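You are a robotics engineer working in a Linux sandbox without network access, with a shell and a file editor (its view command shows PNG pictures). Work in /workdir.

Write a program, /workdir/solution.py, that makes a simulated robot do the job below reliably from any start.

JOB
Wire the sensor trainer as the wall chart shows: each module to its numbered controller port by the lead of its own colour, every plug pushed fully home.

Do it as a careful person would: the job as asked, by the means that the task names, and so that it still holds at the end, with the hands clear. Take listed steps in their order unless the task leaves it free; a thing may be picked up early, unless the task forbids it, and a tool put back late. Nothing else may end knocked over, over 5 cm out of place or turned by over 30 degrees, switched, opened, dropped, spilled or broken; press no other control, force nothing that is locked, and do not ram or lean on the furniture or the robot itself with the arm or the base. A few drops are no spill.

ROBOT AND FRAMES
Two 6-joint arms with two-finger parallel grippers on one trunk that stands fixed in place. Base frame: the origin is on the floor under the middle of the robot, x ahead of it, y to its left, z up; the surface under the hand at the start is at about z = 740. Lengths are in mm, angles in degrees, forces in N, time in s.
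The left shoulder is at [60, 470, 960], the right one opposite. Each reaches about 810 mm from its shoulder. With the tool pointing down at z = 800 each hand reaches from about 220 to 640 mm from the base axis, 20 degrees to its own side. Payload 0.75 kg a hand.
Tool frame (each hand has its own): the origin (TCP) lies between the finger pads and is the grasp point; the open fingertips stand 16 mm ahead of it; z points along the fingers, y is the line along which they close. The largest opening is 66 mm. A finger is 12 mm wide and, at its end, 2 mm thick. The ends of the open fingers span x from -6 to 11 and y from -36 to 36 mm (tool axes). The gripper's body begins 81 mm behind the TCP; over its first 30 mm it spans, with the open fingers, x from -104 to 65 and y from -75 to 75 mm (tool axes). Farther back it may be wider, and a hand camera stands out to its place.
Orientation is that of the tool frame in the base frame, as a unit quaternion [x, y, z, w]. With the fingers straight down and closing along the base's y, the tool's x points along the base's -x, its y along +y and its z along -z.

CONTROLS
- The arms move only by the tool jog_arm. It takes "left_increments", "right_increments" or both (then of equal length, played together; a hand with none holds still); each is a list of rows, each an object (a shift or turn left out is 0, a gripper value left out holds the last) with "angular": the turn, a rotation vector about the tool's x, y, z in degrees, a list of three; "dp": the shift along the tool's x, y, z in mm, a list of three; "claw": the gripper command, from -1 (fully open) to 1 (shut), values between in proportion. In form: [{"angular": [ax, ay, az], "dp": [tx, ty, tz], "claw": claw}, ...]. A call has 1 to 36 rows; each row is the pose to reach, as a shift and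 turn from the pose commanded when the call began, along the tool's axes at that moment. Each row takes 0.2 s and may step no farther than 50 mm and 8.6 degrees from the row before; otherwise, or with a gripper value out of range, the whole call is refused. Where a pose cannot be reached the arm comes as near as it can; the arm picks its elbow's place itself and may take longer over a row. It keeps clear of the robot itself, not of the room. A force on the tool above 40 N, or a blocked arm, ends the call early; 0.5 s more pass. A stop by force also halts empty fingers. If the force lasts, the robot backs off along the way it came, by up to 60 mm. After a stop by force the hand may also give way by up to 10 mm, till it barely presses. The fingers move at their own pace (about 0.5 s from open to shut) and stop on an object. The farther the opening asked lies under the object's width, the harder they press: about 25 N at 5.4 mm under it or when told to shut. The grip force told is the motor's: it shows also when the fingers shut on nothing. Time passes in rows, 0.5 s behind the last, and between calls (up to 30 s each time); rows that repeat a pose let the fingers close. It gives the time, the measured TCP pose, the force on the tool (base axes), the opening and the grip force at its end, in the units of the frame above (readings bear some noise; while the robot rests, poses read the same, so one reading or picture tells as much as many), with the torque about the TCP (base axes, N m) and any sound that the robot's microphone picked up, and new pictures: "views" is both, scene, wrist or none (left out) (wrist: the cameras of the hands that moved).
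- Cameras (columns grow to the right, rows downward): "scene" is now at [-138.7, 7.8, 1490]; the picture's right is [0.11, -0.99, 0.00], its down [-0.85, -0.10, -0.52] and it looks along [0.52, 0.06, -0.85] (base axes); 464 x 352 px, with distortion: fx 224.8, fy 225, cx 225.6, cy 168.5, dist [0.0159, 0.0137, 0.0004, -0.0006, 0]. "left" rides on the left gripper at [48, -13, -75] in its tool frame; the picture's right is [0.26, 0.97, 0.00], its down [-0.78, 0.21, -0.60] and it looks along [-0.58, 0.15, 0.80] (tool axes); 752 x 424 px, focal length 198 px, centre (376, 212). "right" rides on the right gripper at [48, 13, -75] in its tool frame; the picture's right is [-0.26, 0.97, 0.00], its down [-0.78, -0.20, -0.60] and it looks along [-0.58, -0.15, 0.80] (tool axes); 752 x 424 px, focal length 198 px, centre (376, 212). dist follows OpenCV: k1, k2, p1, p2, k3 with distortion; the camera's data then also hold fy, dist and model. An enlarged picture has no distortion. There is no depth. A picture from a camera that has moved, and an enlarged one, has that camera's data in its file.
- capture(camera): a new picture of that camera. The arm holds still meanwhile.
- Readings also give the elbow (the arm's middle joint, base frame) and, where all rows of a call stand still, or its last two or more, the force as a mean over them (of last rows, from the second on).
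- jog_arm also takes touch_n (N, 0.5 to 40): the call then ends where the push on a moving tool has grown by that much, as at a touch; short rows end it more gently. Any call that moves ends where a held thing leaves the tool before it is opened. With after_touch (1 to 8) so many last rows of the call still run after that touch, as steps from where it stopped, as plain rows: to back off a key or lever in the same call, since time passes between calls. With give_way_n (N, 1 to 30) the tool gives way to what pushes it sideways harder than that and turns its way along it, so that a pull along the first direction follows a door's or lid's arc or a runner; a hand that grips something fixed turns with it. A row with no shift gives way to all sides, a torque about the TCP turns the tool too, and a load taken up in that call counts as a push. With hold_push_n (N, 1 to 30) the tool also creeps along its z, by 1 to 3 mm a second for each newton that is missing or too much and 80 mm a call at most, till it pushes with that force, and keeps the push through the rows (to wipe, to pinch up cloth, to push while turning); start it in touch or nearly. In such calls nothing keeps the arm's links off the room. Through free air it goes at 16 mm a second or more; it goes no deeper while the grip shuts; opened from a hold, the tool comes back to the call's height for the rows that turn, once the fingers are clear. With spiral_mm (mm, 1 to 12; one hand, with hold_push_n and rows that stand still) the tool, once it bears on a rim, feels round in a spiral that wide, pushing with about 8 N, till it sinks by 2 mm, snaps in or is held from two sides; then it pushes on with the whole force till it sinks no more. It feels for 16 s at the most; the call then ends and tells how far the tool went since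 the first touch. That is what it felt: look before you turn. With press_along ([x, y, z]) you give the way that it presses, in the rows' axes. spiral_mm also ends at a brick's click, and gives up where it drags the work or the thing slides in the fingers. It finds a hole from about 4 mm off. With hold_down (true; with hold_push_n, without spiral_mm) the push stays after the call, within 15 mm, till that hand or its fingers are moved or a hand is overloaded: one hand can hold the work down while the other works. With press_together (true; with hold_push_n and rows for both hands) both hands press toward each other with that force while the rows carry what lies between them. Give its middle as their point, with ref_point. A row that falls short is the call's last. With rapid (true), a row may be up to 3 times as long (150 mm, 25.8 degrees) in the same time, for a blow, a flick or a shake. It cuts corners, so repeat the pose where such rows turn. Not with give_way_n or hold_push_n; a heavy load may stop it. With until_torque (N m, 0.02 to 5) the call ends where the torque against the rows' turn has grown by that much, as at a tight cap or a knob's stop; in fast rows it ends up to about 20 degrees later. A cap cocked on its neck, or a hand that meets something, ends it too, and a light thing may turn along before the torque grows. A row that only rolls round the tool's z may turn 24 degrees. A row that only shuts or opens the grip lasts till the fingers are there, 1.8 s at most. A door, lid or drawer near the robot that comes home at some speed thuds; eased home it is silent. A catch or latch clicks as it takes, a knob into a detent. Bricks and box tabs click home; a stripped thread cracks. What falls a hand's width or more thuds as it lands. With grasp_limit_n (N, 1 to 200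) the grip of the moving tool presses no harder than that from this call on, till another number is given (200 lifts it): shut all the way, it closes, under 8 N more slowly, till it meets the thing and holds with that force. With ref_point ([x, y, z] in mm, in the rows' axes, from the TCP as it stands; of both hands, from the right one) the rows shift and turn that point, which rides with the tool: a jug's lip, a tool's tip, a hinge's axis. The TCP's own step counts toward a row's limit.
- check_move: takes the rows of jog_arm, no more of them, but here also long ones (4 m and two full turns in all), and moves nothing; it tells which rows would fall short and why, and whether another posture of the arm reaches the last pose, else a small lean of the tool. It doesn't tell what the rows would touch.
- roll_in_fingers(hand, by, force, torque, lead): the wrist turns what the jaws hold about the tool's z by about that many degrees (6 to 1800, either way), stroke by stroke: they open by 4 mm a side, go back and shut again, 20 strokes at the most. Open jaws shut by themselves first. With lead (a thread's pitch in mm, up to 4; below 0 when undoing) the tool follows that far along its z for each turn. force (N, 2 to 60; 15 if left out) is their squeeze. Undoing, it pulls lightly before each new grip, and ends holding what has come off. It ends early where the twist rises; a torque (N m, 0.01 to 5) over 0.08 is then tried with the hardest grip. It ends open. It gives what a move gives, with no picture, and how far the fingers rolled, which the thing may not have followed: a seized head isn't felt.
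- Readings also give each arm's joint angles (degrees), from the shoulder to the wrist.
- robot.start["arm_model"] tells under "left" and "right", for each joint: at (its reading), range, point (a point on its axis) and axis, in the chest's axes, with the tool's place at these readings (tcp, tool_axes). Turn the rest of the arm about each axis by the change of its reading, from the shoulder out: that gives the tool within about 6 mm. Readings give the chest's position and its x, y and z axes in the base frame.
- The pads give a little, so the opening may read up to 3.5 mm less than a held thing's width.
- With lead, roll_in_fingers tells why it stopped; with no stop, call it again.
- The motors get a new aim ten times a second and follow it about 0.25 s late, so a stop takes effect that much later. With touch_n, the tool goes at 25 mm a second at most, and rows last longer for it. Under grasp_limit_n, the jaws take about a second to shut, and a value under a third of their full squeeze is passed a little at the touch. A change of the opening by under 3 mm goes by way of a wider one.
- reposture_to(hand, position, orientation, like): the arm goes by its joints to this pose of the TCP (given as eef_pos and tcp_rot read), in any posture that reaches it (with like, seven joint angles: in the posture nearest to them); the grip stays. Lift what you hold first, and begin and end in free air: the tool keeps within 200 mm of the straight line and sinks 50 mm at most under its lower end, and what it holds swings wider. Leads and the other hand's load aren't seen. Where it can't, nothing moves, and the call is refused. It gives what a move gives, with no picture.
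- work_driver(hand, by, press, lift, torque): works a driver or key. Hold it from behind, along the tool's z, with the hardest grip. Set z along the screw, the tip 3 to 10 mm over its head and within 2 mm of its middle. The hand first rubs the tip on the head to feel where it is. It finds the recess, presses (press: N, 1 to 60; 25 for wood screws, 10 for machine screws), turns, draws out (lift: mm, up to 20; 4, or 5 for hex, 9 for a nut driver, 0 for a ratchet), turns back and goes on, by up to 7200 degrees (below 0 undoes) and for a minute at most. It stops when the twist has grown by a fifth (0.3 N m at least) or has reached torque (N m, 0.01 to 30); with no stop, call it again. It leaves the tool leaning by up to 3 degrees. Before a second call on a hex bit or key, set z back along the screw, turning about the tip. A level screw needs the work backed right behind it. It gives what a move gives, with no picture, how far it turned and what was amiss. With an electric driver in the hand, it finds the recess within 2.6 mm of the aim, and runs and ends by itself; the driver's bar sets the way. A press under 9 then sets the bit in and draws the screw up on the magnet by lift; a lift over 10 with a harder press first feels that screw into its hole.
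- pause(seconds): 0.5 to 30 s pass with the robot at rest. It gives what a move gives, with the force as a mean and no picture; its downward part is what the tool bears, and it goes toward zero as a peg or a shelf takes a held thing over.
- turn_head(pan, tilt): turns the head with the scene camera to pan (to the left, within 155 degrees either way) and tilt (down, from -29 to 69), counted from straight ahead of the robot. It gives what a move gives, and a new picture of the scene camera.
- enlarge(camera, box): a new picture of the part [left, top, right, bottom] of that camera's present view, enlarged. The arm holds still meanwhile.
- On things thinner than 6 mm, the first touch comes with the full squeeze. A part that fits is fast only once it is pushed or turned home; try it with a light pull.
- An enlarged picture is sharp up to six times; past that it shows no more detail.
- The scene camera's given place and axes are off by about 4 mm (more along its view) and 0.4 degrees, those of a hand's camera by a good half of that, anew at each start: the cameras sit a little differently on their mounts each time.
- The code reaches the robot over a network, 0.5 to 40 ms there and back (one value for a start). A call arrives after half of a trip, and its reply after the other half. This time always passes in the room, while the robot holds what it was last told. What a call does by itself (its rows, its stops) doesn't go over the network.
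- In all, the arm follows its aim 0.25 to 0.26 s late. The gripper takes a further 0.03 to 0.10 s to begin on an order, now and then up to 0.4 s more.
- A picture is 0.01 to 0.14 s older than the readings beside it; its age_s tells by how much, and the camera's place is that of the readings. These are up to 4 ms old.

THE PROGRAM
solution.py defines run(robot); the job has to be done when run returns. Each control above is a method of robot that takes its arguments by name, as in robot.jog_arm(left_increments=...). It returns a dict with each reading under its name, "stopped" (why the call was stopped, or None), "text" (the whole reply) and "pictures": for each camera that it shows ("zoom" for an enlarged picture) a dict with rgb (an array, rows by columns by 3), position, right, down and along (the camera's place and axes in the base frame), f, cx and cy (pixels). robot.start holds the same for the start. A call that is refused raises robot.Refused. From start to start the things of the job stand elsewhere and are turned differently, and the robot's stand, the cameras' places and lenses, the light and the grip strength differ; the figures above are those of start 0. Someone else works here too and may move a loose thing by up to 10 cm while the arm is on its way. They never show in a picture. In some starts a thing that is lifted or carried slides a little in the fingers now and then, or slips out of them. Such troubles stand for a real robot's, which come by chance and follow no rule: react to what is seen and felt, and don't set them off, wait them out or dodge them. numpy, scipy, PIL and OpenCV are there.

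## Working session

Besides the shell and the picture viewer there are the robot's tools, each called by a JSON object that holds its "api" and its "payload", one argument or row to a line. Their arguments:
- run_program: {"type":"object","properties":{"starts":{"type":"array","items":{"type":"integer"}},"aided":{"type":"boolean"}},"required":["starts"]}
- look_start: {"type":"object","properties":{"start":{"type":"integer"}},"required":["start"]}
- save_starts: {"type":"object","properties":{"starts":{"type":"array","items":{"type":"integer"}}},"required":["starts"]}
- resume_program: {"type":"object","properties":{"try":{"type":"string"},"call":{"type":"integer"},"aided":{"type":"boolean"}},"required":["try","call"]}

Start 0 reads:
clock: 0.0
left_eef_pos: [268.3, 108.3, 1088.0]
left_tcp_rot: [0.002, 1.0, 0.008, -0.003]
left_contact_force: [0.0, -1.0, -0.1]
left_ft_torque: [-0.03, 0.03, -0.01]
left_finger_gap: 66.0
left_finger_force: 0.0
left_joint angles: [60.1, 12.8, 0.0, 67.9, -0.1, 100.2, 59.8]
left_elbow: [122.0, 361.9, 1239.2]
right_eef_pos: [272.8, -94.8, 1064.3]
right_tcp_rot: [-0.002, 1.0, -0.006, -0.003]
right_contact_force: [-0.7, 0.0, 1.0]
right_ft_torque: [0.02, -0.01, -0.03]
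right_finger_gap: 66.0
right_finger_force: 0.0
right_joint angles: [60.4, 15.1, 0.0, 69.2, 0.0, 96.6, 60.1]
right_elbow: [126.9, -352.0, 1233.9]
chest position: [-0.0, -0.2, 959.9]
chest axes: [[1.0, -0.0002, 0.0], [0.0002, 1.0, 0.0], [0.0, 0.0, 1.0]]
head pan, tilt: [6.5, 58.7]
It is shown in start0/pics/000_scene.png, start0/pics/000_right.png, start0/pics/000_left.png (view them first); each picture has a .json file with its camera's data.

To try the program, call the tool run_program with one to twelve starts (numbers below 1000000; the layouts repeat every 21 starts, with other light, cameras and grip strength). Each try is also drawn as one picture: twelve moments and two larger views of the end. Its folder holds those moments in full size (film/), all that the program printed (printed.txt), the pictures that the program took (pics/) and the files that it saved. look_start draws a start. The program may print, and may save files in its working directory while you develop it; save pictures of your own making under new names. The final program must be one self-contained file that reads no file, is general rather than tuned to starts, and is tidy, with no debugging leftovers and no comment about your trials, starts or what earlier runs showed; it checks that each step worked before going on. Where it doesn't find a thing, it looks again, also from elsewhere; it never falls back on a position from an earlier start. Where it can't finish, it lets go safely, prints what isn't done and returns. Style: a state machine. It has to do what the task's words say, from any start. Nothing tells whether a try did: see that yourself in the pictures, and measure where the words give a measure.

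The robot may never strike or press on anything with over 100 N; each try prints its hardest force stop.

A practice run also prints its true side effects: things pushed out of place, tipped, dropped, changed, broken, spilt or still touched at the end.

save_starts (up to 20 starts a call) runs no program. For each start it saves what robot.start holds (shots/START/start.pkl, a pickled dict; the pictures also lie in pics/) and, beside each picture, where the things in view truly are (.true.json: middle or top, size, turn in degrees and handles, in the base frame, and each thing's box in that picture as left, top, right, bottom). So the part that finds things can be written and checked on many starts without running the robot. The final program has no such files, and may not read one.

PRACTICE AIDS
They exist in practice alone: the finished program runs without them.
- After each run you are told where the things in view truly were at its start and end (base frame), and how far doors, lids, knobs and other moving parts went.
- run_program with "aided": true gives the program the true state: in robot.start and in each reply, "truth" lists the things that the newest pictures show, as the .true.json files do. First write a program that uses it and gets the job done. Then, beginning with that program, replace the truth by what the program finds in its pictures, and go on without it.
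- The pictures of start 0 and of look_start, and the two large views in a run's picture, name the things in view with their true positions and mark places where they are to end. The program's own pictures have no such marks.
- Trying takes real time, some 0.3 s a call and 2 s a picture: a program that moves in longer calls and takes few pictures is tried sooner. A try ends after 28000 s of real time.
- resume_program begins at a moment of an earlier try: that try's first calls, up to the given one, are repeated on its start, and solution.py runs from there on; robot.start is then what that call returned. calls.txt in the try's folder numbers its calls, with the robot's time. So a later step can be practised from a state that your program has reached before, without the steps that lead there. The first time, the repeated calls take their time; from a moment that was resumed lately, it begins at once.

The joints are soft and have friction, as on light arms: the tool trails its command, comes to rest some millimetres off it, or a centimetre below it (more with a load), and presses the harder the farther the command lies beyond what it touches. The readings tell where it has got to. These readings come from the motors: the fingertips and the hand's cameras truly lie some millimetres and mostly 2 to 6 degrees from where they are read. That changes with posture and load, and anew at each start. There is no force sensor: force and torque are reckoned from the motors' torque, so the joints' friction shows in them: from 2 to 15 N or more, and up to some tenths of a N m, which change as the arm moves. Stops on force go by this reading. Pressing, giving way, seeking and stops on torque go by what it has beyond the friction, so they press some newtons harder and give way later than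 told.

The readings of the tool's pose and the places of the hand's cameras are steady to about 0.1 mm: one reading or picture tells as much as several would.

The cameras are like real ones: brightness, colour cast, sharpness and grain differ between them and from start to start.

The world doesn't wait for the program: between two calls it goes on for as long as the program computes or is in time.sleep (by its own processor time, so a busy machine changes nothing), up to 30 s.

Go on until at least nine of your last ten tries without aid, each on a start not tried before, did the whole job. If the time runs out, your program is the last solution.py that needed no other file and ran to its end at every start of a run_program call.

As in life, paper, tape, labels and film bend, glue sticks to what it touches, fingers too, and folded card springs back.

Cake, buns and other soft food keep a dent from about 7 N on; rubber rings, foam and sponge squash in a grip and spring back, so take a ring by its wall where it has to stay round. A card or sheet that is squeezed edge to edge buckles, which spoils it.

```bash
cd /workdir; ls -laR . | head -50; cat start0/pics/*.json; nproc; free -g; python3 -V
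```

```text
.:
total 16
drwxr-xr-x  4 agent agent 4096 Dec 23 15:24 .
drwxr-xr-x 22 root  root  4096 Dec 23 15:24 ..
drwxr-xr-x  2 agent agent 4096 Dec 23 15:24 pics
drwxr-xr-x  3 agent agent 4096 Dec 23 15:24 start0

./pics:
total 8
drwxr-xr-x 2 agent agent 4096 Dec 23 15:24 .
drwxr-xr-x 4 agent agent 4096 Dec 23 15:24 ..

./start0:
total 12
drwxr-xr-x 3 agent agent 4096 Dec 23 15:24 .
drwxr-xr-x 4 agent agent 4096 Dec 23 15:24 ..
drwxr-xr-x 2 agent agent 4096 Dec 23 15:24 pics

./start0/pics:
total 1108
drwxr-xr-x 2 agent agent   4096 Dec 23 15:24 .
drwxr-xr-x 3 agent agent   4096 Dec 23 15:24 ..
-rw-r--r-- 1 agent agent    192 Jan  1  1970 000_left.json
-rw-r--r-- 1 agent agent 440393 Jan  1  1970 000_left.png
-rw-r--r-- 1 agent agent    198 Jan  1  1970 000_right.json
-rw-r--r-- 1 agent agent 423206 Jan  1  1970 000_right.png
-rw-r--r-- 1 agent agent    273 Jan  1  1970 000_scene.json
-rw-r--r-- 1 agent agent 245488 Jan  1  1970 000_scene.png
{"position": [219.5, 95.2, 1161.2], "right": [-0.2515, 0.9677, 0.016], "down": [0.7805, 0.193, 0.5946], "along": [0.5723, 0.162, -0.8039], "f": 197.6, "cx": 376.0, "cy": 212.0, "age_s": 0.045}{"position": [226.1, -80.9, 1140.0], "right": [0.2523, 0.9675, -0.0138], "down": [0.7807, -0.1951, 0.5937], "along": [0.5717, -0.1606, -0.8047], "f": 197.6, "cx": 376.0, "cy": 212.0, "age_s": 0.024}{"position": [-138.7, 7.8, 1490.0], "right": [0.1131, -0.9936, 0.0], "down": [-0.8493, -0.0967, -0.5191], "along": [0.5157, 0.0587, -0.8547], "f": 224.8, "cx": 225.6, "cy": 168.5, "fy": 225.0, "dist": [0.0159, 0.0137, 0.0004, -0.0006, 0], "model": "radial", "age_s": 0.028}2
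               total        used        free      shared  buff/cache   available
Mem:               3           0           3           0           0           3
Swap:              0           0           0
Python 3.13.15
```

View /workdir/start0/pics/000_scene.png

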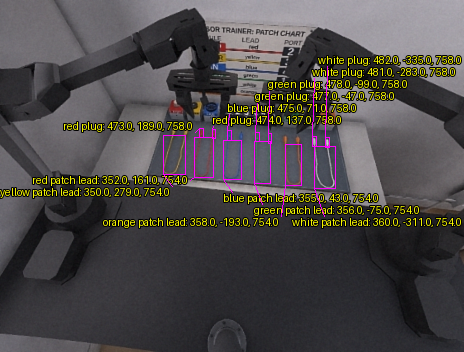

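View /workdir/start0/pics/000_right.png

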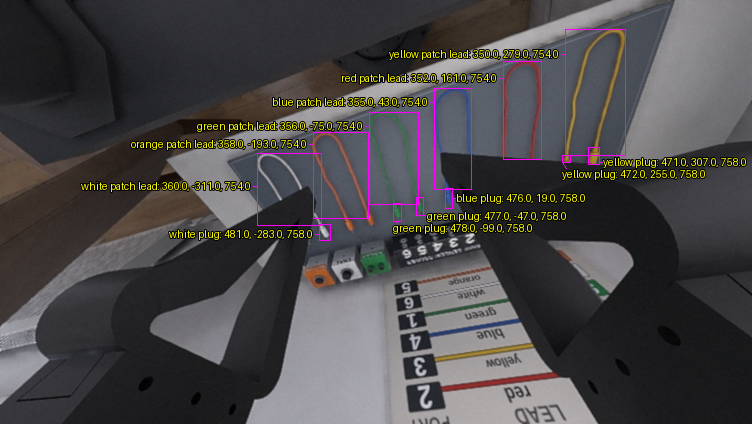

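View /workdir/start0/pics/000_left.png

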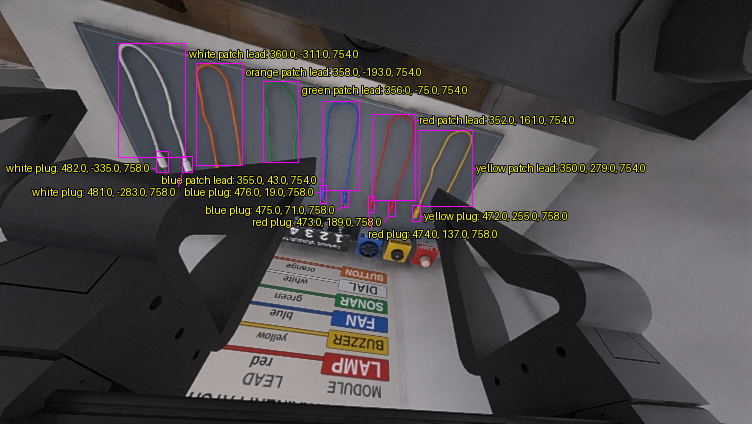

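{"api": "save_starts", "payload": {
  "starts": [0,1,2,3,4,5,6,7,8,9,10,11,12,13,14,15,16,17,18,19]
}}

```text
shots/0: start.pkl, pics/000_scene.true.json, pics/000_right.true.json, pics/000_left.true.json
shots/1: start.pkl, pics/000_scene.true.json, pics/000_right.true.json, pics/000_left.true.json
shots/2: start.pkl, pics/000_scene.true.json, pics/000_right.true.json, pics/000_left.true.json
shots/3: start.pkl, pics/000_scene.true.json, pics/000_right.true.json, pics/000_left.true.json
shots/4: start.pkl, pics/000_scene.true.json, pics/000_right.true.json, pics/000_left.true.json
shots/5: start.pkl, pics/000_scene.true.json, pics/000_right.true.json, pics/000_left.true.json
shots/6: start.pkl, pics/000_scene.true.json, pics/000_right.true.json, pics/000_left.true.json
shots/7: start.pkl, pics/000_scene.true.json, pics/000_right.true.json, pics/000_left.true.json
shots/8: start.pkl, pics/000_scene.true.json, pics/000_right.true.json, pics/000_left.true.json
shots/9: start.pkl, pics/000_scene.true.json, pics/000_right.true.json, pics/000_left.true.json
shots/10: start.pkl, pics/000_scene.true.json, pics/000_right.true.json, pics/000_left.true.json
shots/11: start.pkl, pics/000_scene.true.json, pics/000_right.true.json, pics/000_left.true.json
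shots/12: start.pkl, pics/000_scene.true.json, pics/000_right.true.json, pics/000_left.true.json
shots/13: start.pkl, pics/000_scene.true.json, pics/000_right.true.json, pics/000_left.true.json
shots/14: start.pkl, pics/000_scene.true.json, pics/000_right.true.json, pics/000_left.true.json
shots/15: start.pkl, pics/000_scene.true.json, pics/000_right.true.json, pics/000_left.true.json
shots/16: start.pkl, pics/000_scene.true.json, pics/000_right.true.json, pics/000_left.true.json
shots/17: start.pkl, pics/000_scene.true.json, pics/000_right.true.json, pics/000_left.true.json
shots/18: start.pkl, pics/000_scene.true.json, pics/000_right.true.json, pics/000_left.true.json
shots/19: start.pkl, pics/000_scene.true.json, pics/000_right.true.json, pics/000_left.true.json
```

{"api": "look_start", "payload": {
  "start": 1
}}

```text
clock: 0.0
left_eef_pos: [364.1, 203.9, 1025.5]
left_tcp_rot: [0.002, 1.0, 0.005, -0.005]
left_contact_force: [-0.7, -0.4, -0.5]
left_ft_torque: [-0.01, -0.02, 0.02]
left_finger_gap: 66.1
left_finger_force: 0.0
left_joint angles: [41.2, 9.4, 0.0, 84.6, 0.0, 86.9, 40.9]
left_elbow: [141.1, 398.8, 1246.0]
right_eef_pos: [334.4, -110.1, 978.8]
right_tcp_rot: [-0.002, 1.0, -0.006, -0.004]
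right_contact_force: [0.1, 0.9, -0.7]
right_ft_torque: [0.02, -0.02, 0.02]
right_finger_gap: 66.1
right_finger_force: 0.1
right_joint angles: [52.7, 20.0, 0.0, 78.2, 0.1, 82.6, 52.4]
right_elbow: [156.1, -344.1, 1221.1]
chest position: [0.1, 0.0, 960.1]
chest axes: [[1.0, -0.0002, 0.0], [0.0002, 1.0, 0.0], [0.0, 0.0, 1.0]]
head pan, tilt: [1.0, 48.5]
pictures: runs/002_start1/pics/000_scene.png, runs/002_start1/pics/000_right.png, runs/002_start1/pics/000_left.png
```

```bash
cd /workdir; ls -R shots/0 runs; cat shots/0/pics/000_scene.true.json; echo; cat shots/0/pics/000_left.true.json; python3 -c "
import pickle
d=pickle.load(open('shots/0/start.pkl','rb'))
for k,v in d.items():
    if k=='pictures':
        for c,p in v.items(): print(c,{a:(b if a!='rgb' else b.shape) for a,b in p.items()})
    else: print(k,':',v)
"; pip list 2>/dev/null
```

```text
runs:
002_start1

runs/002_start1:
pics

runs/002_start1/pics:
000_left.json
000_left.png
000_right.json
000_right.png
000_scene.json
000_scene.png

shots/0:
pics
start.pkl

shots/0/pics:
000_left.json
000_left.png
000_left.true.json
000_right.json
000_right.png
000_right.true.json
000_scene.json
000_scene.png
000_scene.true.json
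{"time_s": 0.0, "things": [{"name": "red patch lead", "centre": [352.0, 161.0, 754.0], "corners": [[451.0, 137.0, 758.0], [450.0, 189.0, 758.0], [273.0, 176.0, 754.0], [269.0, 140.0, 754.0]], "top_z": 758.0, "box": [194, 137, 213, 177]}, {"name": "red plug", "centre": [473.0, 189.0, 758.0], "size": [12.0, 12.0, 50.0], "yaw": -89.0, "tilt": 90, "foot_top_z": [752.0, 764.0], "box": [199, 128, 203, 137]}, {"name": "red plug", "centre": [474.0, 137.0, 758.0], "size": [12.0, 12.0, 50.0], "yaw": -89.0, "tilt": 90, "foot_top_z": [752.0, 764.0], "box": [212, 129, 215, 138]}, {"name": "yellow patch lead", "centre": [350.0, 279.0, 754.0], "corners": [[449.0, 255.0, 758.0], [448.0, 307.0, 758.0], [268.0, 296.0, 754.0], [270.0, 260.0, 754.0]], "top_z": 758.0, "box": [163, 135, 185, 174]}, {"name": "yellow plug", "centre": [471.0, 307.0, 758.0], "size": [12.0, 12.0, 50.0], "yaw": -89.0, "tilt": 90, "foot_top_z": [752.0, 764.0]}, {"name": "yellow plug", "centre": [472.0, 255.0, 758.0], "size": [12.0, 12.0, 50.0], "yaw": -89.0, "tilt": 90, "foot_top_z": [752.0, 764.0]}, {"name": "blue patch lead", "centre": [355.0, 43.0, 754.0], "corners": [[453.0, 19.0, 758.0], [452.0, 71.0, 758.0], [276.0, 63.0, 754.0], [278.0, 22.0, 754.0]], "top_z": 758.0, "box": [223, 140, 241, 179]}, {"name": "blue plug", "centre": [475.0, 71.0, 758.0], "size": [12.0, 12.0, 50.0], "yaw": -89.0, "tilt": 90, "foot_top_z": [752.0, 764.0], "box": [227, 130, 231, 140]}, {"name": "blue plug", "centre": [476.0, 19.0, 758.0], "size": [12.0, 12.0, 50.0], "yaw": -89.0, "tilt": 90, "foot_top_z": [752.0, 764.0]}, {"name": "green patch lead", "centre": [356.0, -75.0, 754.0], "corners": [[455.0, -99.0, 758.0], [454.0, -47.0, 758.0], [278.0, -61.0, 754.0], [278.0, -99.0, 754.0]], "top_z": 758.0, "box": [254, 141, 270, 183]}, {"name":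 "green plug", "centre": [477.0, -47.0, 758.0], "size": [12.0, 12.0, 50.0], "yaw": -89.0, "tilt": 90, "foot_top_z": [752.0, 764.0], "box": [255, 132, 259, 141]}, {"name": "green plug", "centre": [478.0, -99.0, 758.0], "size": [12.0, 12.0, 50.0], "yaw": -89.0, "tilt": 90, "foot_top_z": [752.0, 764.0], "box": [268, 133, 271, 143]}, {"name": "white patch lead", "centre": [360.0, -311.0, 754.0], "corners": [[459.0, -335.0, 758.0], [458.0, -283.0, 758.0], [282.0, -297.0, 754.0], [282.0, -335.0, 754.0]], "top_z": 758.0, "box": [314, 146, 335, 188]}, {"name": "white plug", "centre": [481.0, -283.0, 758.0], "size": [12.0, 12.0, 50.0], "yaw": -89.0, "tilt": 90, "foot_top_z": [752.0, 764.0], "box": [312, 136, 316, 146]}, {"name": "white plug", "centre": [482.0, -335.0, 758.0], "size": [12.0, 12.0, 50.0], "yaw": -89.0, "tilt": 90, "foot_top_z": [752.0, 764.0], "box": [325, 137, 329, 147]}, {"name": "orange patch lead", "centre": [358.0, -193.0, 754.0], "corners": [[457.0, -217.0, 758.0], [456.0, -165.0, 758.0], [276.0, -176.0, 754.0], [278.0, -212.0, 754.0]], "top_z": 758.0, "box": [285, 144, 301, 185]}]}
{"time_s": 0.0, "things": [{"name": "red patch lead", "centre": [352.0, 161.0, 754.0], "corners": [[451.0, 137.0, 758.0], [450.0, 189.0, 758.0], [273.0, 176.0, 754.0], [269.0, 140.0, 754.0]], "top_z": 758.0, "box": [372, 114, 415, 200]}, {"name": "red plug", "centre": [473.0, 189.0, 758.0], "size": [12.0, 12.0, 50.0], "yaw": -89.0, "tilt": 90, "foot_top_z": [752.0, 764.0], "box": [388, 200, 395, 216]}, {"name": "red plug", "centre": [474.0, 137.0, 758.0], "size": [12.0, 12.0, 50.0], "yaw": -89.0, "tilt": 90, "foot_top_z": [752.0, 764.0], "box": [368, 196, 374, 212]}, {"name": "yellow patch lead", "centre": [350.0, 279.0, 754.0], "corners": [[449.0, 255.0, 758.0], [448.0, 307.0, 758.0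], [268.0, 296.0, 754.0], [270.0, 260.0, 754.0]], "top_z": 758.0, "box": [419, 130, 472, 206]}, {"name": "yellow plug", "centre": [471.0, 307.0, 758.0], "size": [12.0, 12.0, 50.0], "yaw": -89.0, "tilt": 90, "foot_top_z": [752.0, 764.0]}, {"name": "yellow plug", "centre": [472.0, 255.0, 758.0], "size": [12.0, 12.0, 50.0], "yaw": -89.0, "tilt": 90, "foot_top_z": [752.0, 764.0], "box": [412, 205, 420, 221]}, {"name": "blue patch lead", "centre": [355.0, 43.0, 754.0], "corners": [[453.0, 19.0, 758.0], [452.0, 71.0, 758.0], [276.0, 63.0, 754.0], [278.0, 22.0, 754.0]], "top_z": 758.0, "box": [323, 101, 359, 190]}, {"name": "blue plug", "centre": [475.0, 71.0, 758.0], "size": [12.0, 12.0, 50.0], "yaw": -89.0, "tilt": 90, "foot_top_z": [752.0, 764.0], "box": [341, 190, 348, 207]}, {"name": "blue plug", "centre": [476.0, 19.0, 758.0], "size": [12.0, 12.0, 50.0], "yaw": -89.0, "tilt": 90, "foot_top_z": [752.0, 764.0], "box": [320, 185, 326, 203]}, {"name": "green patch lead", "centre": [356.0, -75.0, 754.0], "corners": [[455.0, -99.0, 758.0], [454.0, -47.0, 758.0], [278.0, -61.0, 754.0], [278.0, -99.0, 754.0]], "top_z": 758.0, "box": [263, 81, 298, 162]}, {"name": "green plug", "centre": [477.0, -47.0, 758.0], "size": [12.0, 12.0, 50.0], "yaw": -89.0, "tilt": 90, "foot_top_z": [752.0, 764.0]}, {"name": "green plug", "centre": [478.0, -99.0, 758.0], "size": [12.0, 12.0, 50.0], "yaw": -89.0, "tilt": 90, "foot_top_z": [752.0, 764.0]}, {"name": "white patch lead", "centre": [360.0, -311.0, 754.0], "corners": [[459.0, -335.0, 758.0], [458.0, -283.0, 758.0], [282.0, -297.0, 754.0], [282.0, -335.0, 754.0]], "top_z": 758.0, "box": [118, 43, 185, 157]}, {"name": "white plug", "centre": [481.0, -283.0, 758.0], "size": [12.0, 12.0, 50.0], "yaw": -89.0, "tilt": 90, "foot_top_z": [752.0, 764.0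], "box": [182, 156, 192, 172]}, {"name": "white plug", "centre": [482.0, -335.0, 758.0], "size": [12.0, 12.0, 50.0], "yaw": -89.0, "tilt": 90, "foot_top_z": [752.0, 764.0], "box": [156, 151, 168, 172]}, {"name": "orange patch lead", "centre": [358.0, -193.0, 754.0], "corners": [[457.0, -217.0, 758.0], [456.0, -165.0, 758.0], [276.0, -176.0, 754.0], [278.0, -212.0, 754.0]], "top_z": 758.0, "box": [196, 63, 242, 165]}]}stopped : None
text : clock: 0.0
left_eef_pos: [268.3, 108.3, 1088.0]
left_tcp_rot: [0.002, 1.0, 0.008, -0.003]
left_contact_force: [0.0, -1.0, -0.1]
left_ft_torque: [-0.03, 0.03, -0.01]
left_finger_gap: 66.0
left_finger_force: 0.0
left_joint angles: [60.1, 12.8, 0.0, 67.9, -0.1, 100.2, 59.8]
left_elbow: [122.0, 361.9, 1239.2]
right_eef_pos: [272.8, -94.8, 1064.3]
right_tcp_rot: [-0.002, 1.0, -0.006, -0.003]
right_contact_force: [-0.7, 0.0, 1.0]
right_ft_torque: [0.02, -0.01, -0.03]
right_finger_gap: 66.0
right_finger_force: 0.0
right_joint angles: [60.4, 15.1, 0.0, 69.2, 0.0, 96.6, 60.1]
right_elbow: [126.9, -352.0, 1233.9]
chest position: [-0.0, -0.2, 959.9]
chest axes: [[1.0, -0.0002, 0.0], [0.0002, 1.0, 0.0], [0.0, 0.0, 1.0]]
head pan, tilt: [6.5, 58.7]
clock : 0.0
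left_eef_pos : [268.3, 108.3, 1088.0]
left_tcp_rot : [0.002, 1.0, 0.008, -0.003]
left_contact_force : [0.0, -1.0, -0.1]
left_ft_torque : [-0.03, 0.03, -0.01]
left_finger_gap : 66.0
left_finger_force : 0.0
left_joint angles : [60.1, 12.8, 0.0, 67.9, -0.1, 100.2, 59.8]
left_elbow : [122.0, 361.9, 1239.2]
right_eef_pos : [272.8, -94.8, 1064.3]
right_tcp_rot : [-0.002, 1.0, -0.006, -0.003]
right_contact_force : [-0.7, 0.0, 1.0]
right_ft_torque : [0.02, -0.01, -0.03]
right_finger_gap : 66.0
right_finger_force : 0.0
right_joint angles : [60.4, 15.1, 0.0, 69.2, 0.0, 96.6, 60.1]
right_elbow : [126.9, -352.0, 1233.9]
chest position : [-0.0, -0.2, 959.9]
chest axes : [[1.0, -0.0002, 0.0], [0.0002, 1.0, 0.0], [0.0, 0.0, 1.0]]
head pan, tilt : [6.5, 58.7]
scene {'position': array([-138.7,    7.8, 1490. ]), 'right': array([ 0.1131, -0.9936,  0.    ]), 'down': array([-0.8493, -0.0967, -0.5191]), 'along': array([ 0.5157,  0.0587, -0.8547]), 'f': 224.8, 'cx': 225.6, 'cy': 168.5, 'fy': 225.0, 'dist': array([ 0.0159,  0.0137,  0.0004, -0.0006,  0.    ]), 'model': 'radial', 'age_s': 0.028, 'rgb': (352, 464, 3)}
right {'position': array([ 226.1,  -80.9, 1140. ]), 'right': array([ 0.2523,  0.9675, -0.0138]), 'down': array([ 0.7807, -0.1951,  0.5937]), 'along': array([ 0.5717, -0.1606, -0.8047]), 'f': 197.6, 'cx': 376.0, 'cy': 212.0, 'age_s': 0.024, 'rgb': (424, 752, 3)}
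left {'position': array([ 219.5,   95.2, 1161.2]), 'right': array([-0.2515,  0.9677,  0.016 ]), 'down': array([0.7805, 0.193 , 0.5946]), 'along': array([ 0.5723,  0.162 , -0.8039]), 'f': 197.6, 'cx': 376.0, 'cy': 212.0, 'age_s': 0.045, 'rgb': (424, 752, 3)}
arm_model : {'left': {'at': [60.11, 12.8, 0.0, 67.92, -0.08, 100.21, 59.84], 'range': [[-175.0, 175.0], [-104.0, 70.0], [0.0, 0.0], [2.0, 178.0], [-175.0, 175.0], [-105.0, 126.0], [-175.0, 175.0]], 'point': [[60.0, 470.0, -48.0], [60.0, 470.0, 0.0], [60.0, 470.0, 0.0], [122.1, 362.0, 279.3], [220.4, 190.9, 311.6], [269.6, 105.3, 327.7], [268.9, 106.9, 223.0]], 'axis': [[0.0, 0.0, -1.0], [0.867, 0.4984, 0.0], [0.0, 0.0, 0.0], [0.867, 0.4984, 0.0], [-0.4918, 0.8556, -0.1612], [0.8669, 0.4986, 0.0014], [0.0069, -0.0149, 0.9999]], 'slides': [False, False, False, False, False, False, False], 'tcp': [268.3, 108.3, 128.0], 'tool_axes': [[-1.0, 0.0035, 0.0062], [0.0036, 0.9999, 0.0149], [-0.0061, 0.0149, -0.9999]]}, 'right': {'at': [60.45, 15.12, 0.0, 69.15, 0.02, 96.57, 60.14], 'range': [[-175.0, 175.0], [-104.0, 70.0], [0.0, 0.0], [2.0, 178.0], [-175.0, 175.0], [-105.0, 126.0], [-175.0, 175.0]], 'point': [[60.0, -470.0, -48.1], [60.0, -470.0, 0.0], [60.0, -470.0, 0.0], [126.9, -351.9, 274.1], [225.1, -178.8, 294.1], [274.2, -92.3, 304.0], [273.4, -93.6, 199.3]], 'axis': [[0.0, 0.0, 1.0], [-0.8699, 0.4932, 0.0], [0.0, 0.0, 0.0], [-0.8699, 0.4932, 0.0], [0.4908, 0.8656, 0.0999], [-0.8699, 0.4932, 0.0003], [-0.0075, -0.0126, -0.9999]], 'slides': [False, False, False, False, False, False, False], 'tcp': [272.7, -94.8, 104.3], 'tool_axes': [[-1.0, -0.0045, 0.0068], [-0.0046, 0.9999, -0.0125], [-0.0067, -0.0126, -0.9999]]}}
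```

View /workdir/runs/002_start1/pics/000_scene.png

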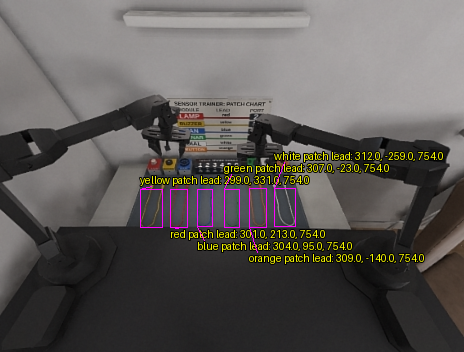

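```bash
cd /workdir; mkdir -p tmp; cat > tmp/mont.py <<'E'
import pickle, numpy as np, cv2, json
ims=[]
for s in range(20):
    d=pickle.load(open(f'shots/{s}/start.pkl','rb'))
    im=d['pictures']['scene']['rgb'][:,:,::-1].copy()
    cv2.putText(im,str(s),(5,20),0,0.7,(0,255,255),2)
    ims.append(cv2.resize(im,(464,352)))
    p=d['pictures']['scene']
    print(s,d['head pan, tilt'],p['position'],p['f'],p['rgb'].shape,d['left_eef_pos'],d['right_eef_pos'],d['pictures']['left']['f'],d['pictures']['left'].get('dist'), d['chest position'])
    things={}
    for c in ('scene','left','right'):
        for t in json.load(open(f'shots/{s}/pics/000_{c}.true.json'))['things']:
            things[(t['name'],tuple(t['centre']))]=t
    print('   ',sorted([(k[1][1],k[1][0],k[0].split()[0]) for k in things if 'lead' in k[0]]), set(k[0] for k in things if 'lead' not in k[0] and 'plug' not in k[0]), set(t.get('yaw') for t in things.values()))
m=np.vstack([np.hstack(ims[i*4:i*4+4]) for i in range(5)])
cv2.imwrite('tmp/m.png',m)
E
python3 tmp/mont.py
```

```text
0 [6.5, 58.7] [-138.7    7.8 1490. ] 224.8 (352, 464, 3) [268.3, 108.3, 1088.0] [272.8, -94.8, 1064.3] 197.6 None [-0.0, -0.2, 959.9]
    [(-311.0, 360.0, 'white'), (-193.0, 358.0, 'orange'), (-75.0, 356.0, 'green'), (43.0, 355.0, 'blue'), (161.0, 352.0, 'red'), (279.0, 350.0, 'yellow')] set() {None, -89.0}
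1 [1.0, 48.5] [-1.2790e+02  1.4000e+00  1.5032e+03] 189.5 (352, 464, 3) [364.1, 203.9, 1025.5] [334.4, -110.1, 978.8] 197.6 None [0.1, 0.0, 960.1]
    [(-259.0, 312.0, 'white'), (-140.0, 309.0, 'orange'), (-23.0, 307.0, 'green'), (95.0, 304.0, 'blue'), (213.0, 301.0, 'red'), (331.0, 299.0, 'yellow')] set() {None, -89.0}
2 [9.0, 58.0] [-138.3   11.  1490.9] 196.6 (352, 464, 3) [355.4, 219.4, 1060.2] [278.4, -75.3, 1048.8] 197.6 None [-0.0, -0.1, 960.1]
    [(-285.0, 365.0, 'white'), (-166.0, 364.0, 'orange'), (-49.0, 362.0, 'green'), (70.0, 361.0, 'blue'), (188.0, 360.0, 'red'), (306.0, 358.0, 'yellow')] set() {None, -89.0}
3 [24.1, 50.8] [-136.7   31.5 1500.1] 185.5 (352, 464, 3) [344.7, 285.9, 1075.7] [348.7, -50.7, 1006.7] 197.6 None [0.0, 0.0, 960.0]
    [(-193.0, 346.0, 'white'), (-75.0, 348.0, 'orange'), (43.0, 351.0, 'green'), (161.0, 354.0, 'blue'), (279.0, 356.0, 'red'), (397.0, 359.0, 'yellow')] set() {None, -91.0}
4 [6.0, 64.4] [-145.4    6.5 1483.6] 226.9 (352, 464, 3) [335.3, 294.9, 1106.6] [350.8, -36.3, 999.0] 197.6 None [-0.0, -0.2, 960.1]
    [(-215.0, 311.0, 'white'), (-96.0, 308.0, 'orange'), (21.0, 305.0, 'green'), (140.0, 303.0, 'blue'), (257.0, 300.0, 'red'), (376.0, 297.0, 'yellow')] set() {None, -89.0}
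5 [12.2, 65.6] [-147.9   12.8 1482.2] 217.5 (352, 464, 3) [443.8, 376.4, 1031.7] [350.3, -34.7, 977.5] 197.6 None [0.0, 0.0, 960.1]
    [(-216.0, 317.0, 'white'), (-97.0, 316.0, 'orange'), (20.0, 314.0, 'green'), (139.0, 313.0, 'blue'), (257.0, 311.0, 'red'), (375.0, 309.0, 'yellow')] set() {None, -89.0}
6 [11.4, 60.9] [-142.1   13.1 1487.5] 217.4 (352, 464, 3) [416.3, 395.9, 1101.7] [348.2, -51.9, 977.5] 197.6 None [-0.1, -0.0, 960.1]
    [(-171.0, 362.0, 'white'), (-53.0, 361.0, 'orange'), (65.0, 361.0, 'green'), (183.0, 360.0, 'blue'), (301.0, 359.0, 'red'), (419.0, 359.0, 'yellow')] set() {None, -90.0}
7 [17.5, 65.2] [-148.8   18.4 1482.7] 191.9 (352, 464, 3) [326.6, 260.5, 1068.7] [336.9, -103.7, 1027.2] 197.6 None [0.1, -0.0, 960.1]
    [(-225.0, 362.0, 'white'), (-106.0, 362.0, 'orange'), (11.0, 362.0, 'green'), (129.0, 362.0, 'blue'), (247.0, 362.0, 'red'), (366.0, 362.0, 'yellow')] {'sensor trainer'} {None, -90.0}
8 [2.3, 58.0] [-137.4    2.8 1491. ] 176.7 (352, 464, 3) [379.4, 389.0, 1012.1] [288.0, 12.8, 977.0] 197.6 None [-0.0, -0.1, 960.1]
    [(-115.0, 358.0, 'white'), (3.0, 355.0, 'orange'), (121.0, 353.0, 'green'), (239.0, 350.0, 'blue'), (357.0, 347.0, 'red'), (475.0, 345.0, 'yellow')] set() {None, -89.0}
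9 [10.1, 59.0] [-139.6   12.  1489.6] 221.1 (352, 464, 3) [350.8, 227.2, 1071.9] [331.4, -117.9, 978.5] 197.6 None [-0.0, 0.0, 959.8]
    [(-272.0, 310.0, 'white'), (-153.0, 308.0, 'orange'), (-36.0, 306.0, 'green'), (82.0, 304.0, 'blue'), (200.0, 302.0, 'red'), (319.0, 300.0, 'yellow')] set() {None, -89.0}
10 [14.8, 50.2] [-132.    19.9 1500.9] 179.4 (352, 464, 3) [360.3, 373.2, 1100.5] [349.1, -44.3, 976.8] 197.6 None [0.1, -0.2, 960.1]
    [(-169.0, 314.0, 'white'), (-51.0, 314.0, 'orange'), (67.0, 314.0, 'green'), (185.0, 315.0, 'blue'), (303.0, 315.0, 'red'), (421.0, 315.0, 'yellow')] set() {None, -90.0}
11 [1.5, 64.7] [-145.4    1.6 1483.2] 230.9 (352, 464, 3) [415.6, 263.7, 1016.0] [349.7, -42.4, 977.0] 197.6 None [0.1, 0.1, 959.8]
    [(-239.0, 317.0, 'white'), (-121.0, 316.0, 'orange'), (-3.0, 315.0, 'green'), (115.0, 314.0, 'blue'), (233.0, 313.0, 'red'), (351.0, 312.0, 'yellow')] set() {None, -90.0, -89.0}
12 [-8.3, 51.6] [-131.5  -11.  1499. ] 177.2 (352, 464, 3) [356.5, 217.0, 1019.2] [327.4, -131.0, 1052.4] 197.6 None [-0.1, 0.1, 959.7]
    [(-291.0, 299.0, 'white'), (-173.0, 298.0, 'orange'), (-55.0, 297.0, 'green'), (63.0, 296.0, 'blue'), (181.0, 295.0, 'red'), (299.0, 293.0, 'yellow')] set() {None, -90.0, -89.0}
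13 [11.1, 47.2] [-128.3   15.5 1505. ] 219.2 (352, 464, 3) [350.0, 294.0, 1002.8] [285.4, -43.2, 1063.4] 197.6 None [0.0, -0.1, 960.0]
    [(-185.0, 362.0, 'white'), (-66.0, 359.0, 'orange'), (51.0, 356.0, 'green'), (170.0, 353.0, 'blue'), (287.0, 350.0, 'red'), (406.0, 347.0, 'yellow')] set() {None, -89.0}
14 [6.9, 53.0] [-132.6    9.1 1497.3] 246.2 (352, 464, 3) [424.5, 324.3, 1003.1] [345.3, -72.5, 1039.2] 197.6 None [0.1, -0.1, 960.1]
    [(-187.0, 355.0, 'white'), (-69.0, 353.0, 'orange'), (49.0, 352.0, 'green'), (167.0, 351.0, 'blue'), (285.0, 349.0, 'red'), (403.0, 348.0, 'yellow')] set() {None, -89.0}
15 [10.9, 56.5] [-137.1   13.5 1492.8] 205.6 (352, 464, 3) [366.0, 269.4, 1038.9] [345.4, -65.7, 977.8] 197.6 None [0.1, -0.1, 960.1]
    [(-240.0, 357.0, 'white'), (-121.0, 357.0, 'orange'), (-4.0, 356.0, 'green'), (115.0, 355.0, 'blue'), (233.0, 355.0, 'red'), (351.0, 354.0, 'yellow')] set() {None, -90.0}
16 [23.6, 53.7] [-139.    29.7 1496.3] 228.6 (352, 464, 3) [421.1, 421.8, 1097.2] [287.1, 17.1, 977.0] 197.6 None [0.1, 0.0, 960.0]
    [(-104.0, 301.0, 'white'), (14.0, 300.0, 'orange'), (132.0, 298.0, 'green'), (250.0, 297.0, 'blue'), (368.0, 295.0, 'red'), (486.0, 293.0, 'yellow')] set() {None, -89.0}
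17 [1.0, 60.3] [-1.4010e+02  1.1000e+00  1.4882e+03] 245.7 (352, 464, 3) [305.5, 179.1, 1078.0] [344.3, -71.9, 977.6] 197.6 None [0.0, 0.2, 959.9]
    [(-221.0, 359.0, 'white'), (-103.0, 360.0, 'orange'), (15.0, 361.0, 'green'), (133.0, 362.0, 'blue'), (251.0, 363.0, 'red'), (369.0, 364.0, 'yellow')] set() {None, -91.0}
18 [14.6, 59.1] [-140.9   17.2 1489.5] 194.5 (352, 464, 3) [393.3, 334.7, 1067.4] [350.2, -40.4, 1026.1] 197.6 None [0.0, 0.2, 959.9]
    [(-225.0, 293.0, 'white'), (-106.0, 294.0, 'orange'), (11.0, 294.0, 'green'), (130.0, 295.0, 'blue'), (248.0, 296.0, 'red'), (366.0, 296.0, 'yellow')] set() {None, -90.0}
19 [7.0, 51.6] [-131.4    9.3 1499. ] 206.4 (352, 464, 3) [419.0, 321.7, 1009.3] [347.2, -56.0, 977.6] 197.6 None [0.1, 0.0, 960.1]
    [(-240.0, 298.0, 'white'), (-121.0, 298.0, 'orange'), (-4.0, 299.0, 'green'), (115.0, 299.0, 'blue'), (233.0, 299.0, 'red'), (351.0, 299.0, 'yellow')] set() {None, -90.0}
```

View /workdir/tmp/m.png

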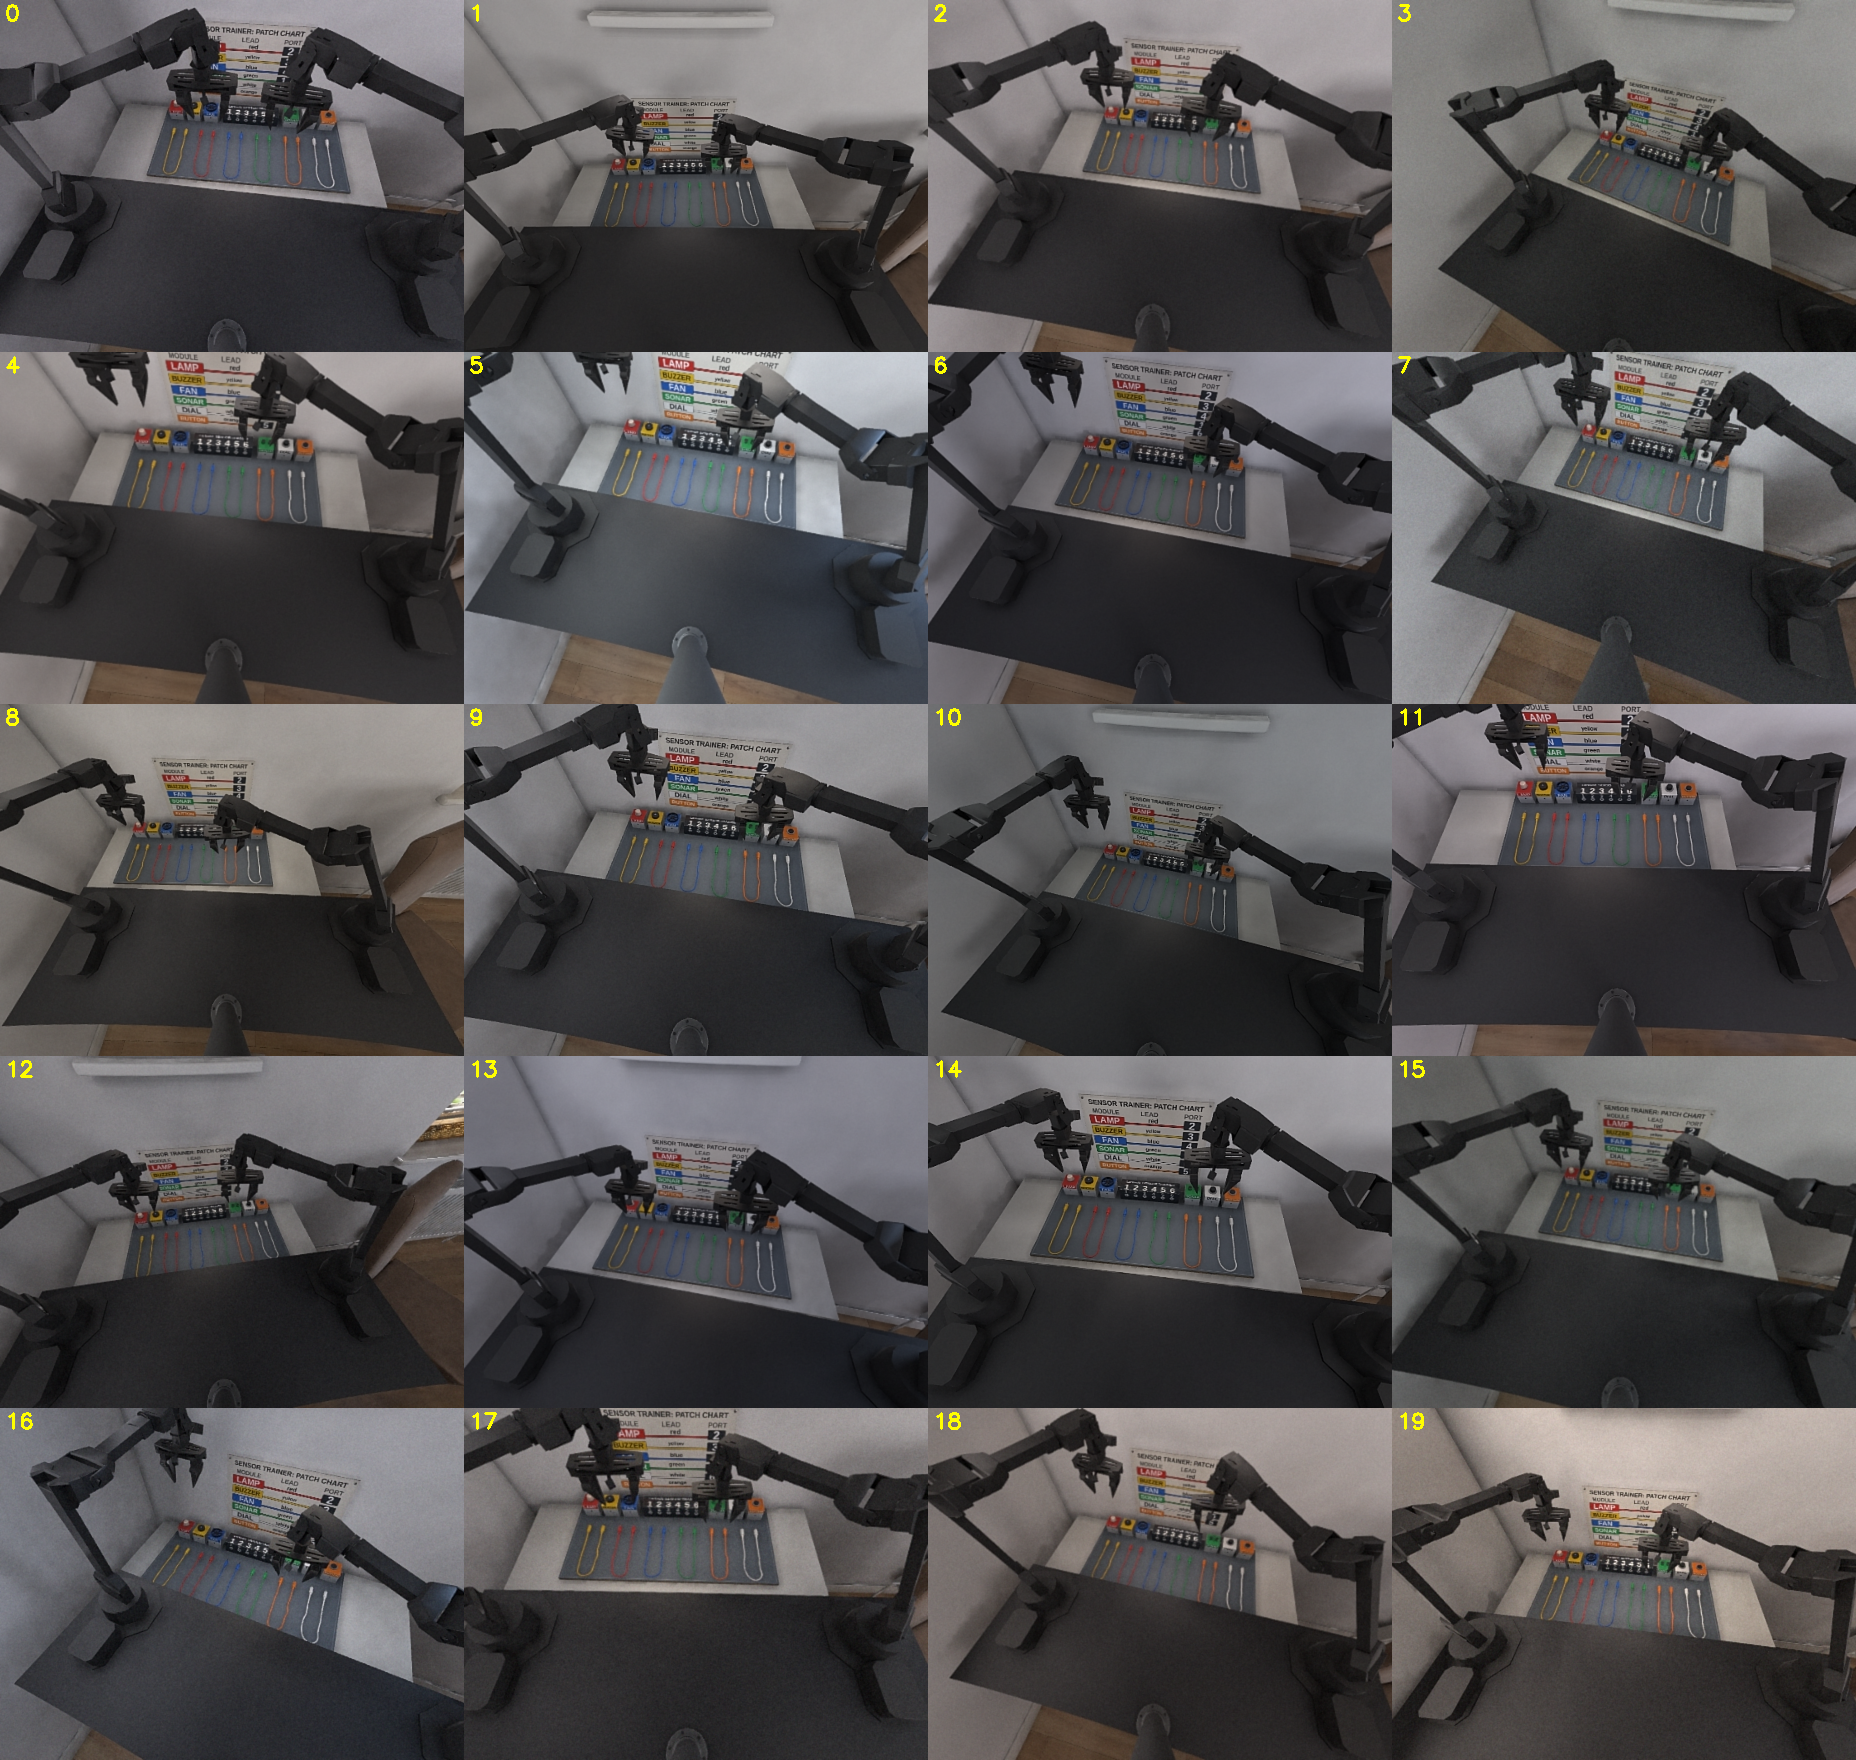

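```bash
cd /workdir; python3 - <<'E'
import json
for c in ('scene','left','right'):
    for t in json.load(open(f'shots/7/pics/000_{c}.true.json'))['things']:
        if 'trainer' in t['name'] or 'plug' in t['name']: print(c,t)
E
cat > solution.py <<'E'
import numpy as np, json, pickle
from scipy.spatial.transform import Rotation as R
def run(robot):
    s=robot.start
    print(s.get('truth'))
    # move hands outward
    rows=lambda d,n:[{"dp":[d[0]*(i+1)/n,d[1]*(i+1)/n,d[2]*(i+1)/n]} for i in range(n)]
    r=robot.jog_arm(left_increments=rows([0,300,0],12),right_increments=rows([0,-300,0],12))
    print(r['text'])
    r=robot.turn_head(pan=0,tilt=45)
    print(r['text'])
    for box in ([150,60,330,200],[140,130,230,198],[200,130,290,198],[260,130,350,198],[180,60,290,143]):
        r=robot.enlarge(camera='scene',box=box)
        print(r['text'], r.get('truth'))
        p=r['pictures']['zoom']
        print({k:(v if k!='rgb' else v.shape) for k,v in p.items()})
E
```

```text
scene {'name': 'red plug', 'centre': [483.0, 274.0, 758.0], 'size': [12.0, 12.0, 50.0], 'yaw': -90.0, 'tilt': 90, 'foot_top_z': [752.0, 764.0]}
scene {'name': 'red plug', 'centre': [483.0, 222.0, 758.0], 'size': [12.0, 12.0, 50.0], 'yaw': -90.0, 'tilt': 90, 'foot_top_z': [752.0, 764.0]}
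scene {'name': 'yellow plug', 'centre': [483.0, 392.0, 758.0], 'size': [12.0, 12.0, 50.0], 'yaw': -90.0, 'tilt': 90, 'foot_top_z': [752.0, 764.0]}
scene {'name': 'yellow plug', 'centre': [483.0, 339.0, 758.0], 'size': [12.0, 12.0, 50.0], 'yaw': -90.0, 'tilt': 90, 'foot_top_z': [752.0, 764.0]}
scene {'name': 'blue plug', 'centre': [483.0, 156.0, 758.0], 'size': [12.0, 12.0, 50.0], 'yaw': -90.0, 'tilt': 90, 'foot_top_z': [752.0, 764.0]}
scene {'name': 'white plug', 'centre': [483.0, -198.0, 758.0], 'size': [12.0, 12.0, 50.0], 'yaw': -90.0, 'tilt': 90, 'foot_top_z': [752.0, 764.0]}
scene {'name': 'white plug', 'centre': [483.0, -250.0, 758.0], 'size': [12.0, 12.0, 50.0], 'yaw': -90.0, 'tilt': 90, 'foot_top_z': [752.0, 764.0]}
scene {'name': 'orange plug', 'centre': [483.0, -80.0, 758.0], 'size': [12.0, 12.0, 50.0], 'yaw': -90.0, 'tilt': 90, 'foot_top_z': [752.0, 764.0]}
scene {'name': 'orange plug', 'centre': [483.0, -133.0, 758.0], 'size': [12.0, 12.0, 50.0], 'yaw': -90.0, 'tilt': 90, 'foot_top_z': [752.0, 764.0]}
scene {'name': 'sensor trainer', 'centre': [442.0, 71.0, 785.0], 'size': [760.0, 360.0, 90.0], 'yaw': -90.0, 'tilt': 0, 'foot_top_z': [740.0, 830.0], 'box': [162, 71, 338, 179]}
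left {'name': 'red plug', 'centre': [483.0, 274.0, 758.0], 'size': [12.0, 12.0, 50.0], 'yaw': -90.0, 'tilt': 90, 'foot_top_z': [752.0, 764.0], 'box': [362, 184, 370, 204]}
left {'name': 'red plug', 'centre': [483.0, 222.0, 758.0], 'size': [12.0, 12.0, 50.0], 'yaw': -90.0, 'tilt': 90, 'foot_top_z': [752.0, 764.0], 'box': [339, 178, 346, 199]}
left {'name': 'yellow plug', 'centre': [483.0, 392.0, 758.0], 'size': [12.0, 12.0, 50.0], 'yaw': -90.0, 'tilt': 90, 'foot_top_z': [752.0, 764.0], 'box': [413, 195, 422, 214]}
left {'name': 'yellow plug', 'centre': [483.0, 339.0, 758.0], 'size': [12.0, 12.0, 50.0], 'yaw': -90.0, 'tilt': 90, 'foot_top_z': [752.0, 764.0], 'box': [391, 190, 399, 209]}
left {'name': 'blue plug', 'centre': [483.0, 156.0, 758.0], 'size': [12.0, 12.0, 50.0], 'yaw': -90.0, 'tilt': 90, 'foot_top_z': [752.0, 764.0], 'box': [308, 174, 315, 192]}
left {'name': 'white plug', 'centre': [483.0, -198.0, 758.0], 'size': [12.0, 12.0, 50.0], 'yaw': -90.0, 'tilt': 90, 'foot_top_z': [752.0, 764.0], 'box': [115, 127, 130, 154]}
left {'name': 'white plug', 'centre': [483.0, -250.0, 758.0], 'size': [12.0, 12.0, 50.0], 'yaw': -90.0, 'tilt': 90, 'foot_top_z': [752.0, 764.0], 'box': [82, 120, 99, 148]}
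left {'name': 'orange plug', 'centre': [483.0, -80.0, 758.0], 'size': [12.0, 12.0, 50.0], 'yaw': -90.0, 'tilt': 90, 'foot_top_z': [752.0, 764.0], 'box': [184, 143, 194, 156]}
left {'name': 'orange plug', 'centre': [483.0, -133.0, 758.0], 'size': [12.0, 12.0, 50.0], 'yaw': -90.0, 'tilt': 90, 'foot_top_z': [752.0, 764.0], 'box': [154, 136, 167, 158]}
left {'name': 'sensor trainer', 'centre': [442.0, 71.0, 785.0], 'size': [760.0, 360.0, 90.0], 'yaw': -90.0, 'tilt': 0, 'foot_top_z': [740.0, 830.0], 'box': [0, 0, 491, 263]}
right {'name': 'red plug', 'centre': [483.0, 274.0, 758.0], 'size': [12.0, 12.0, 50.0], 'yaw': -90.0, 'tilt': 90, 'foot_top_z': [752.0, 764.0], 'box': [625, 122, 645, 148]}
right {'name': 'red plug', 'centre': [483.0, 222.0, 758.0], 'size': [12.0, 12.0, 50.0], 'yaw': -90.0, 'tilt': 90, 'foot_top_z': [752.0, 764.0], 'box': [589, 130, 605, 150]}
right {'name': 'yellow plug', 'centre': [483.0, 392.0, 758.0], 'size': [12.0, 12.0, 50.0], 'yaw': -90.0, 'tilt': 90, 'foot_top_z': [752.0, 764.0], 'box': [720, 103, 746, 123]}
right {'name': 'yellow plug', 'centre': [483.0, 339.0, 758.0], 'size': [12.0, 12.0, 50.0], 'yaw': -90.0, 'tilt': 90, 'foot_top_z': [752.0, 764.0], 'box': [675, 112, 700, 135]}
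right {'name': 'blue plug', 'centre': [483.0, 156.0, 758.0], 'size': [12.0, 12.0, 50.0], 'yaw': -90.0, 'tilt': 90, 'foot_top_z': [752.0, 764.0], 'box': [548, 140, 558, 149]}
right {'name': 'white plug', 'centre': [483.0, -198.0, 758.0], 'size': [12.0, 12.0, 50.0], 'yaw': -90.0, 'tilt': 90, 'foot_top_z': [752.0, 764.0], 'box': [348, 179, 358, 200]}
right {'name': 'white plug', 'centre': [483.0, -250.0, 758.0], 'size': [12.0, 12.0, 50.0], 'yaw': -90.0, 'tilt': 90, 'foot_top_z': [752.0, 764.0], 'box': [324, 184, 334, 204]}
right {'name': 'orange plug', 'centre': [483.0, -80.0, 758.0], 'size': [12.0, 12.0, 50.0], 'yaw': -90.0, 'tilt': 90, 'foot_top_z': [752.0, 764.0], 'box': [408, 167, 416, 190]}
right {'name': 'orange plug', 'centre': [483.0, -133.0, 758.0], 'size': [12.0, 12.0, 50.0], 'yaw': -90.0, 'tilt': 90, 'foot_top_z': [752.0, 764.0], 'box': [381, 173, 389, 195]}
right {'name': 'sensor trainer', 'centre': [442.0, 71.0, 785.0], 'size': [760.0, 360.0, 90.0], 'yaw': -90.0, 'tilt': 0, 'foot_top_z': [740.0, 830.0], 'box': [241, 0, 752, 255]}
```

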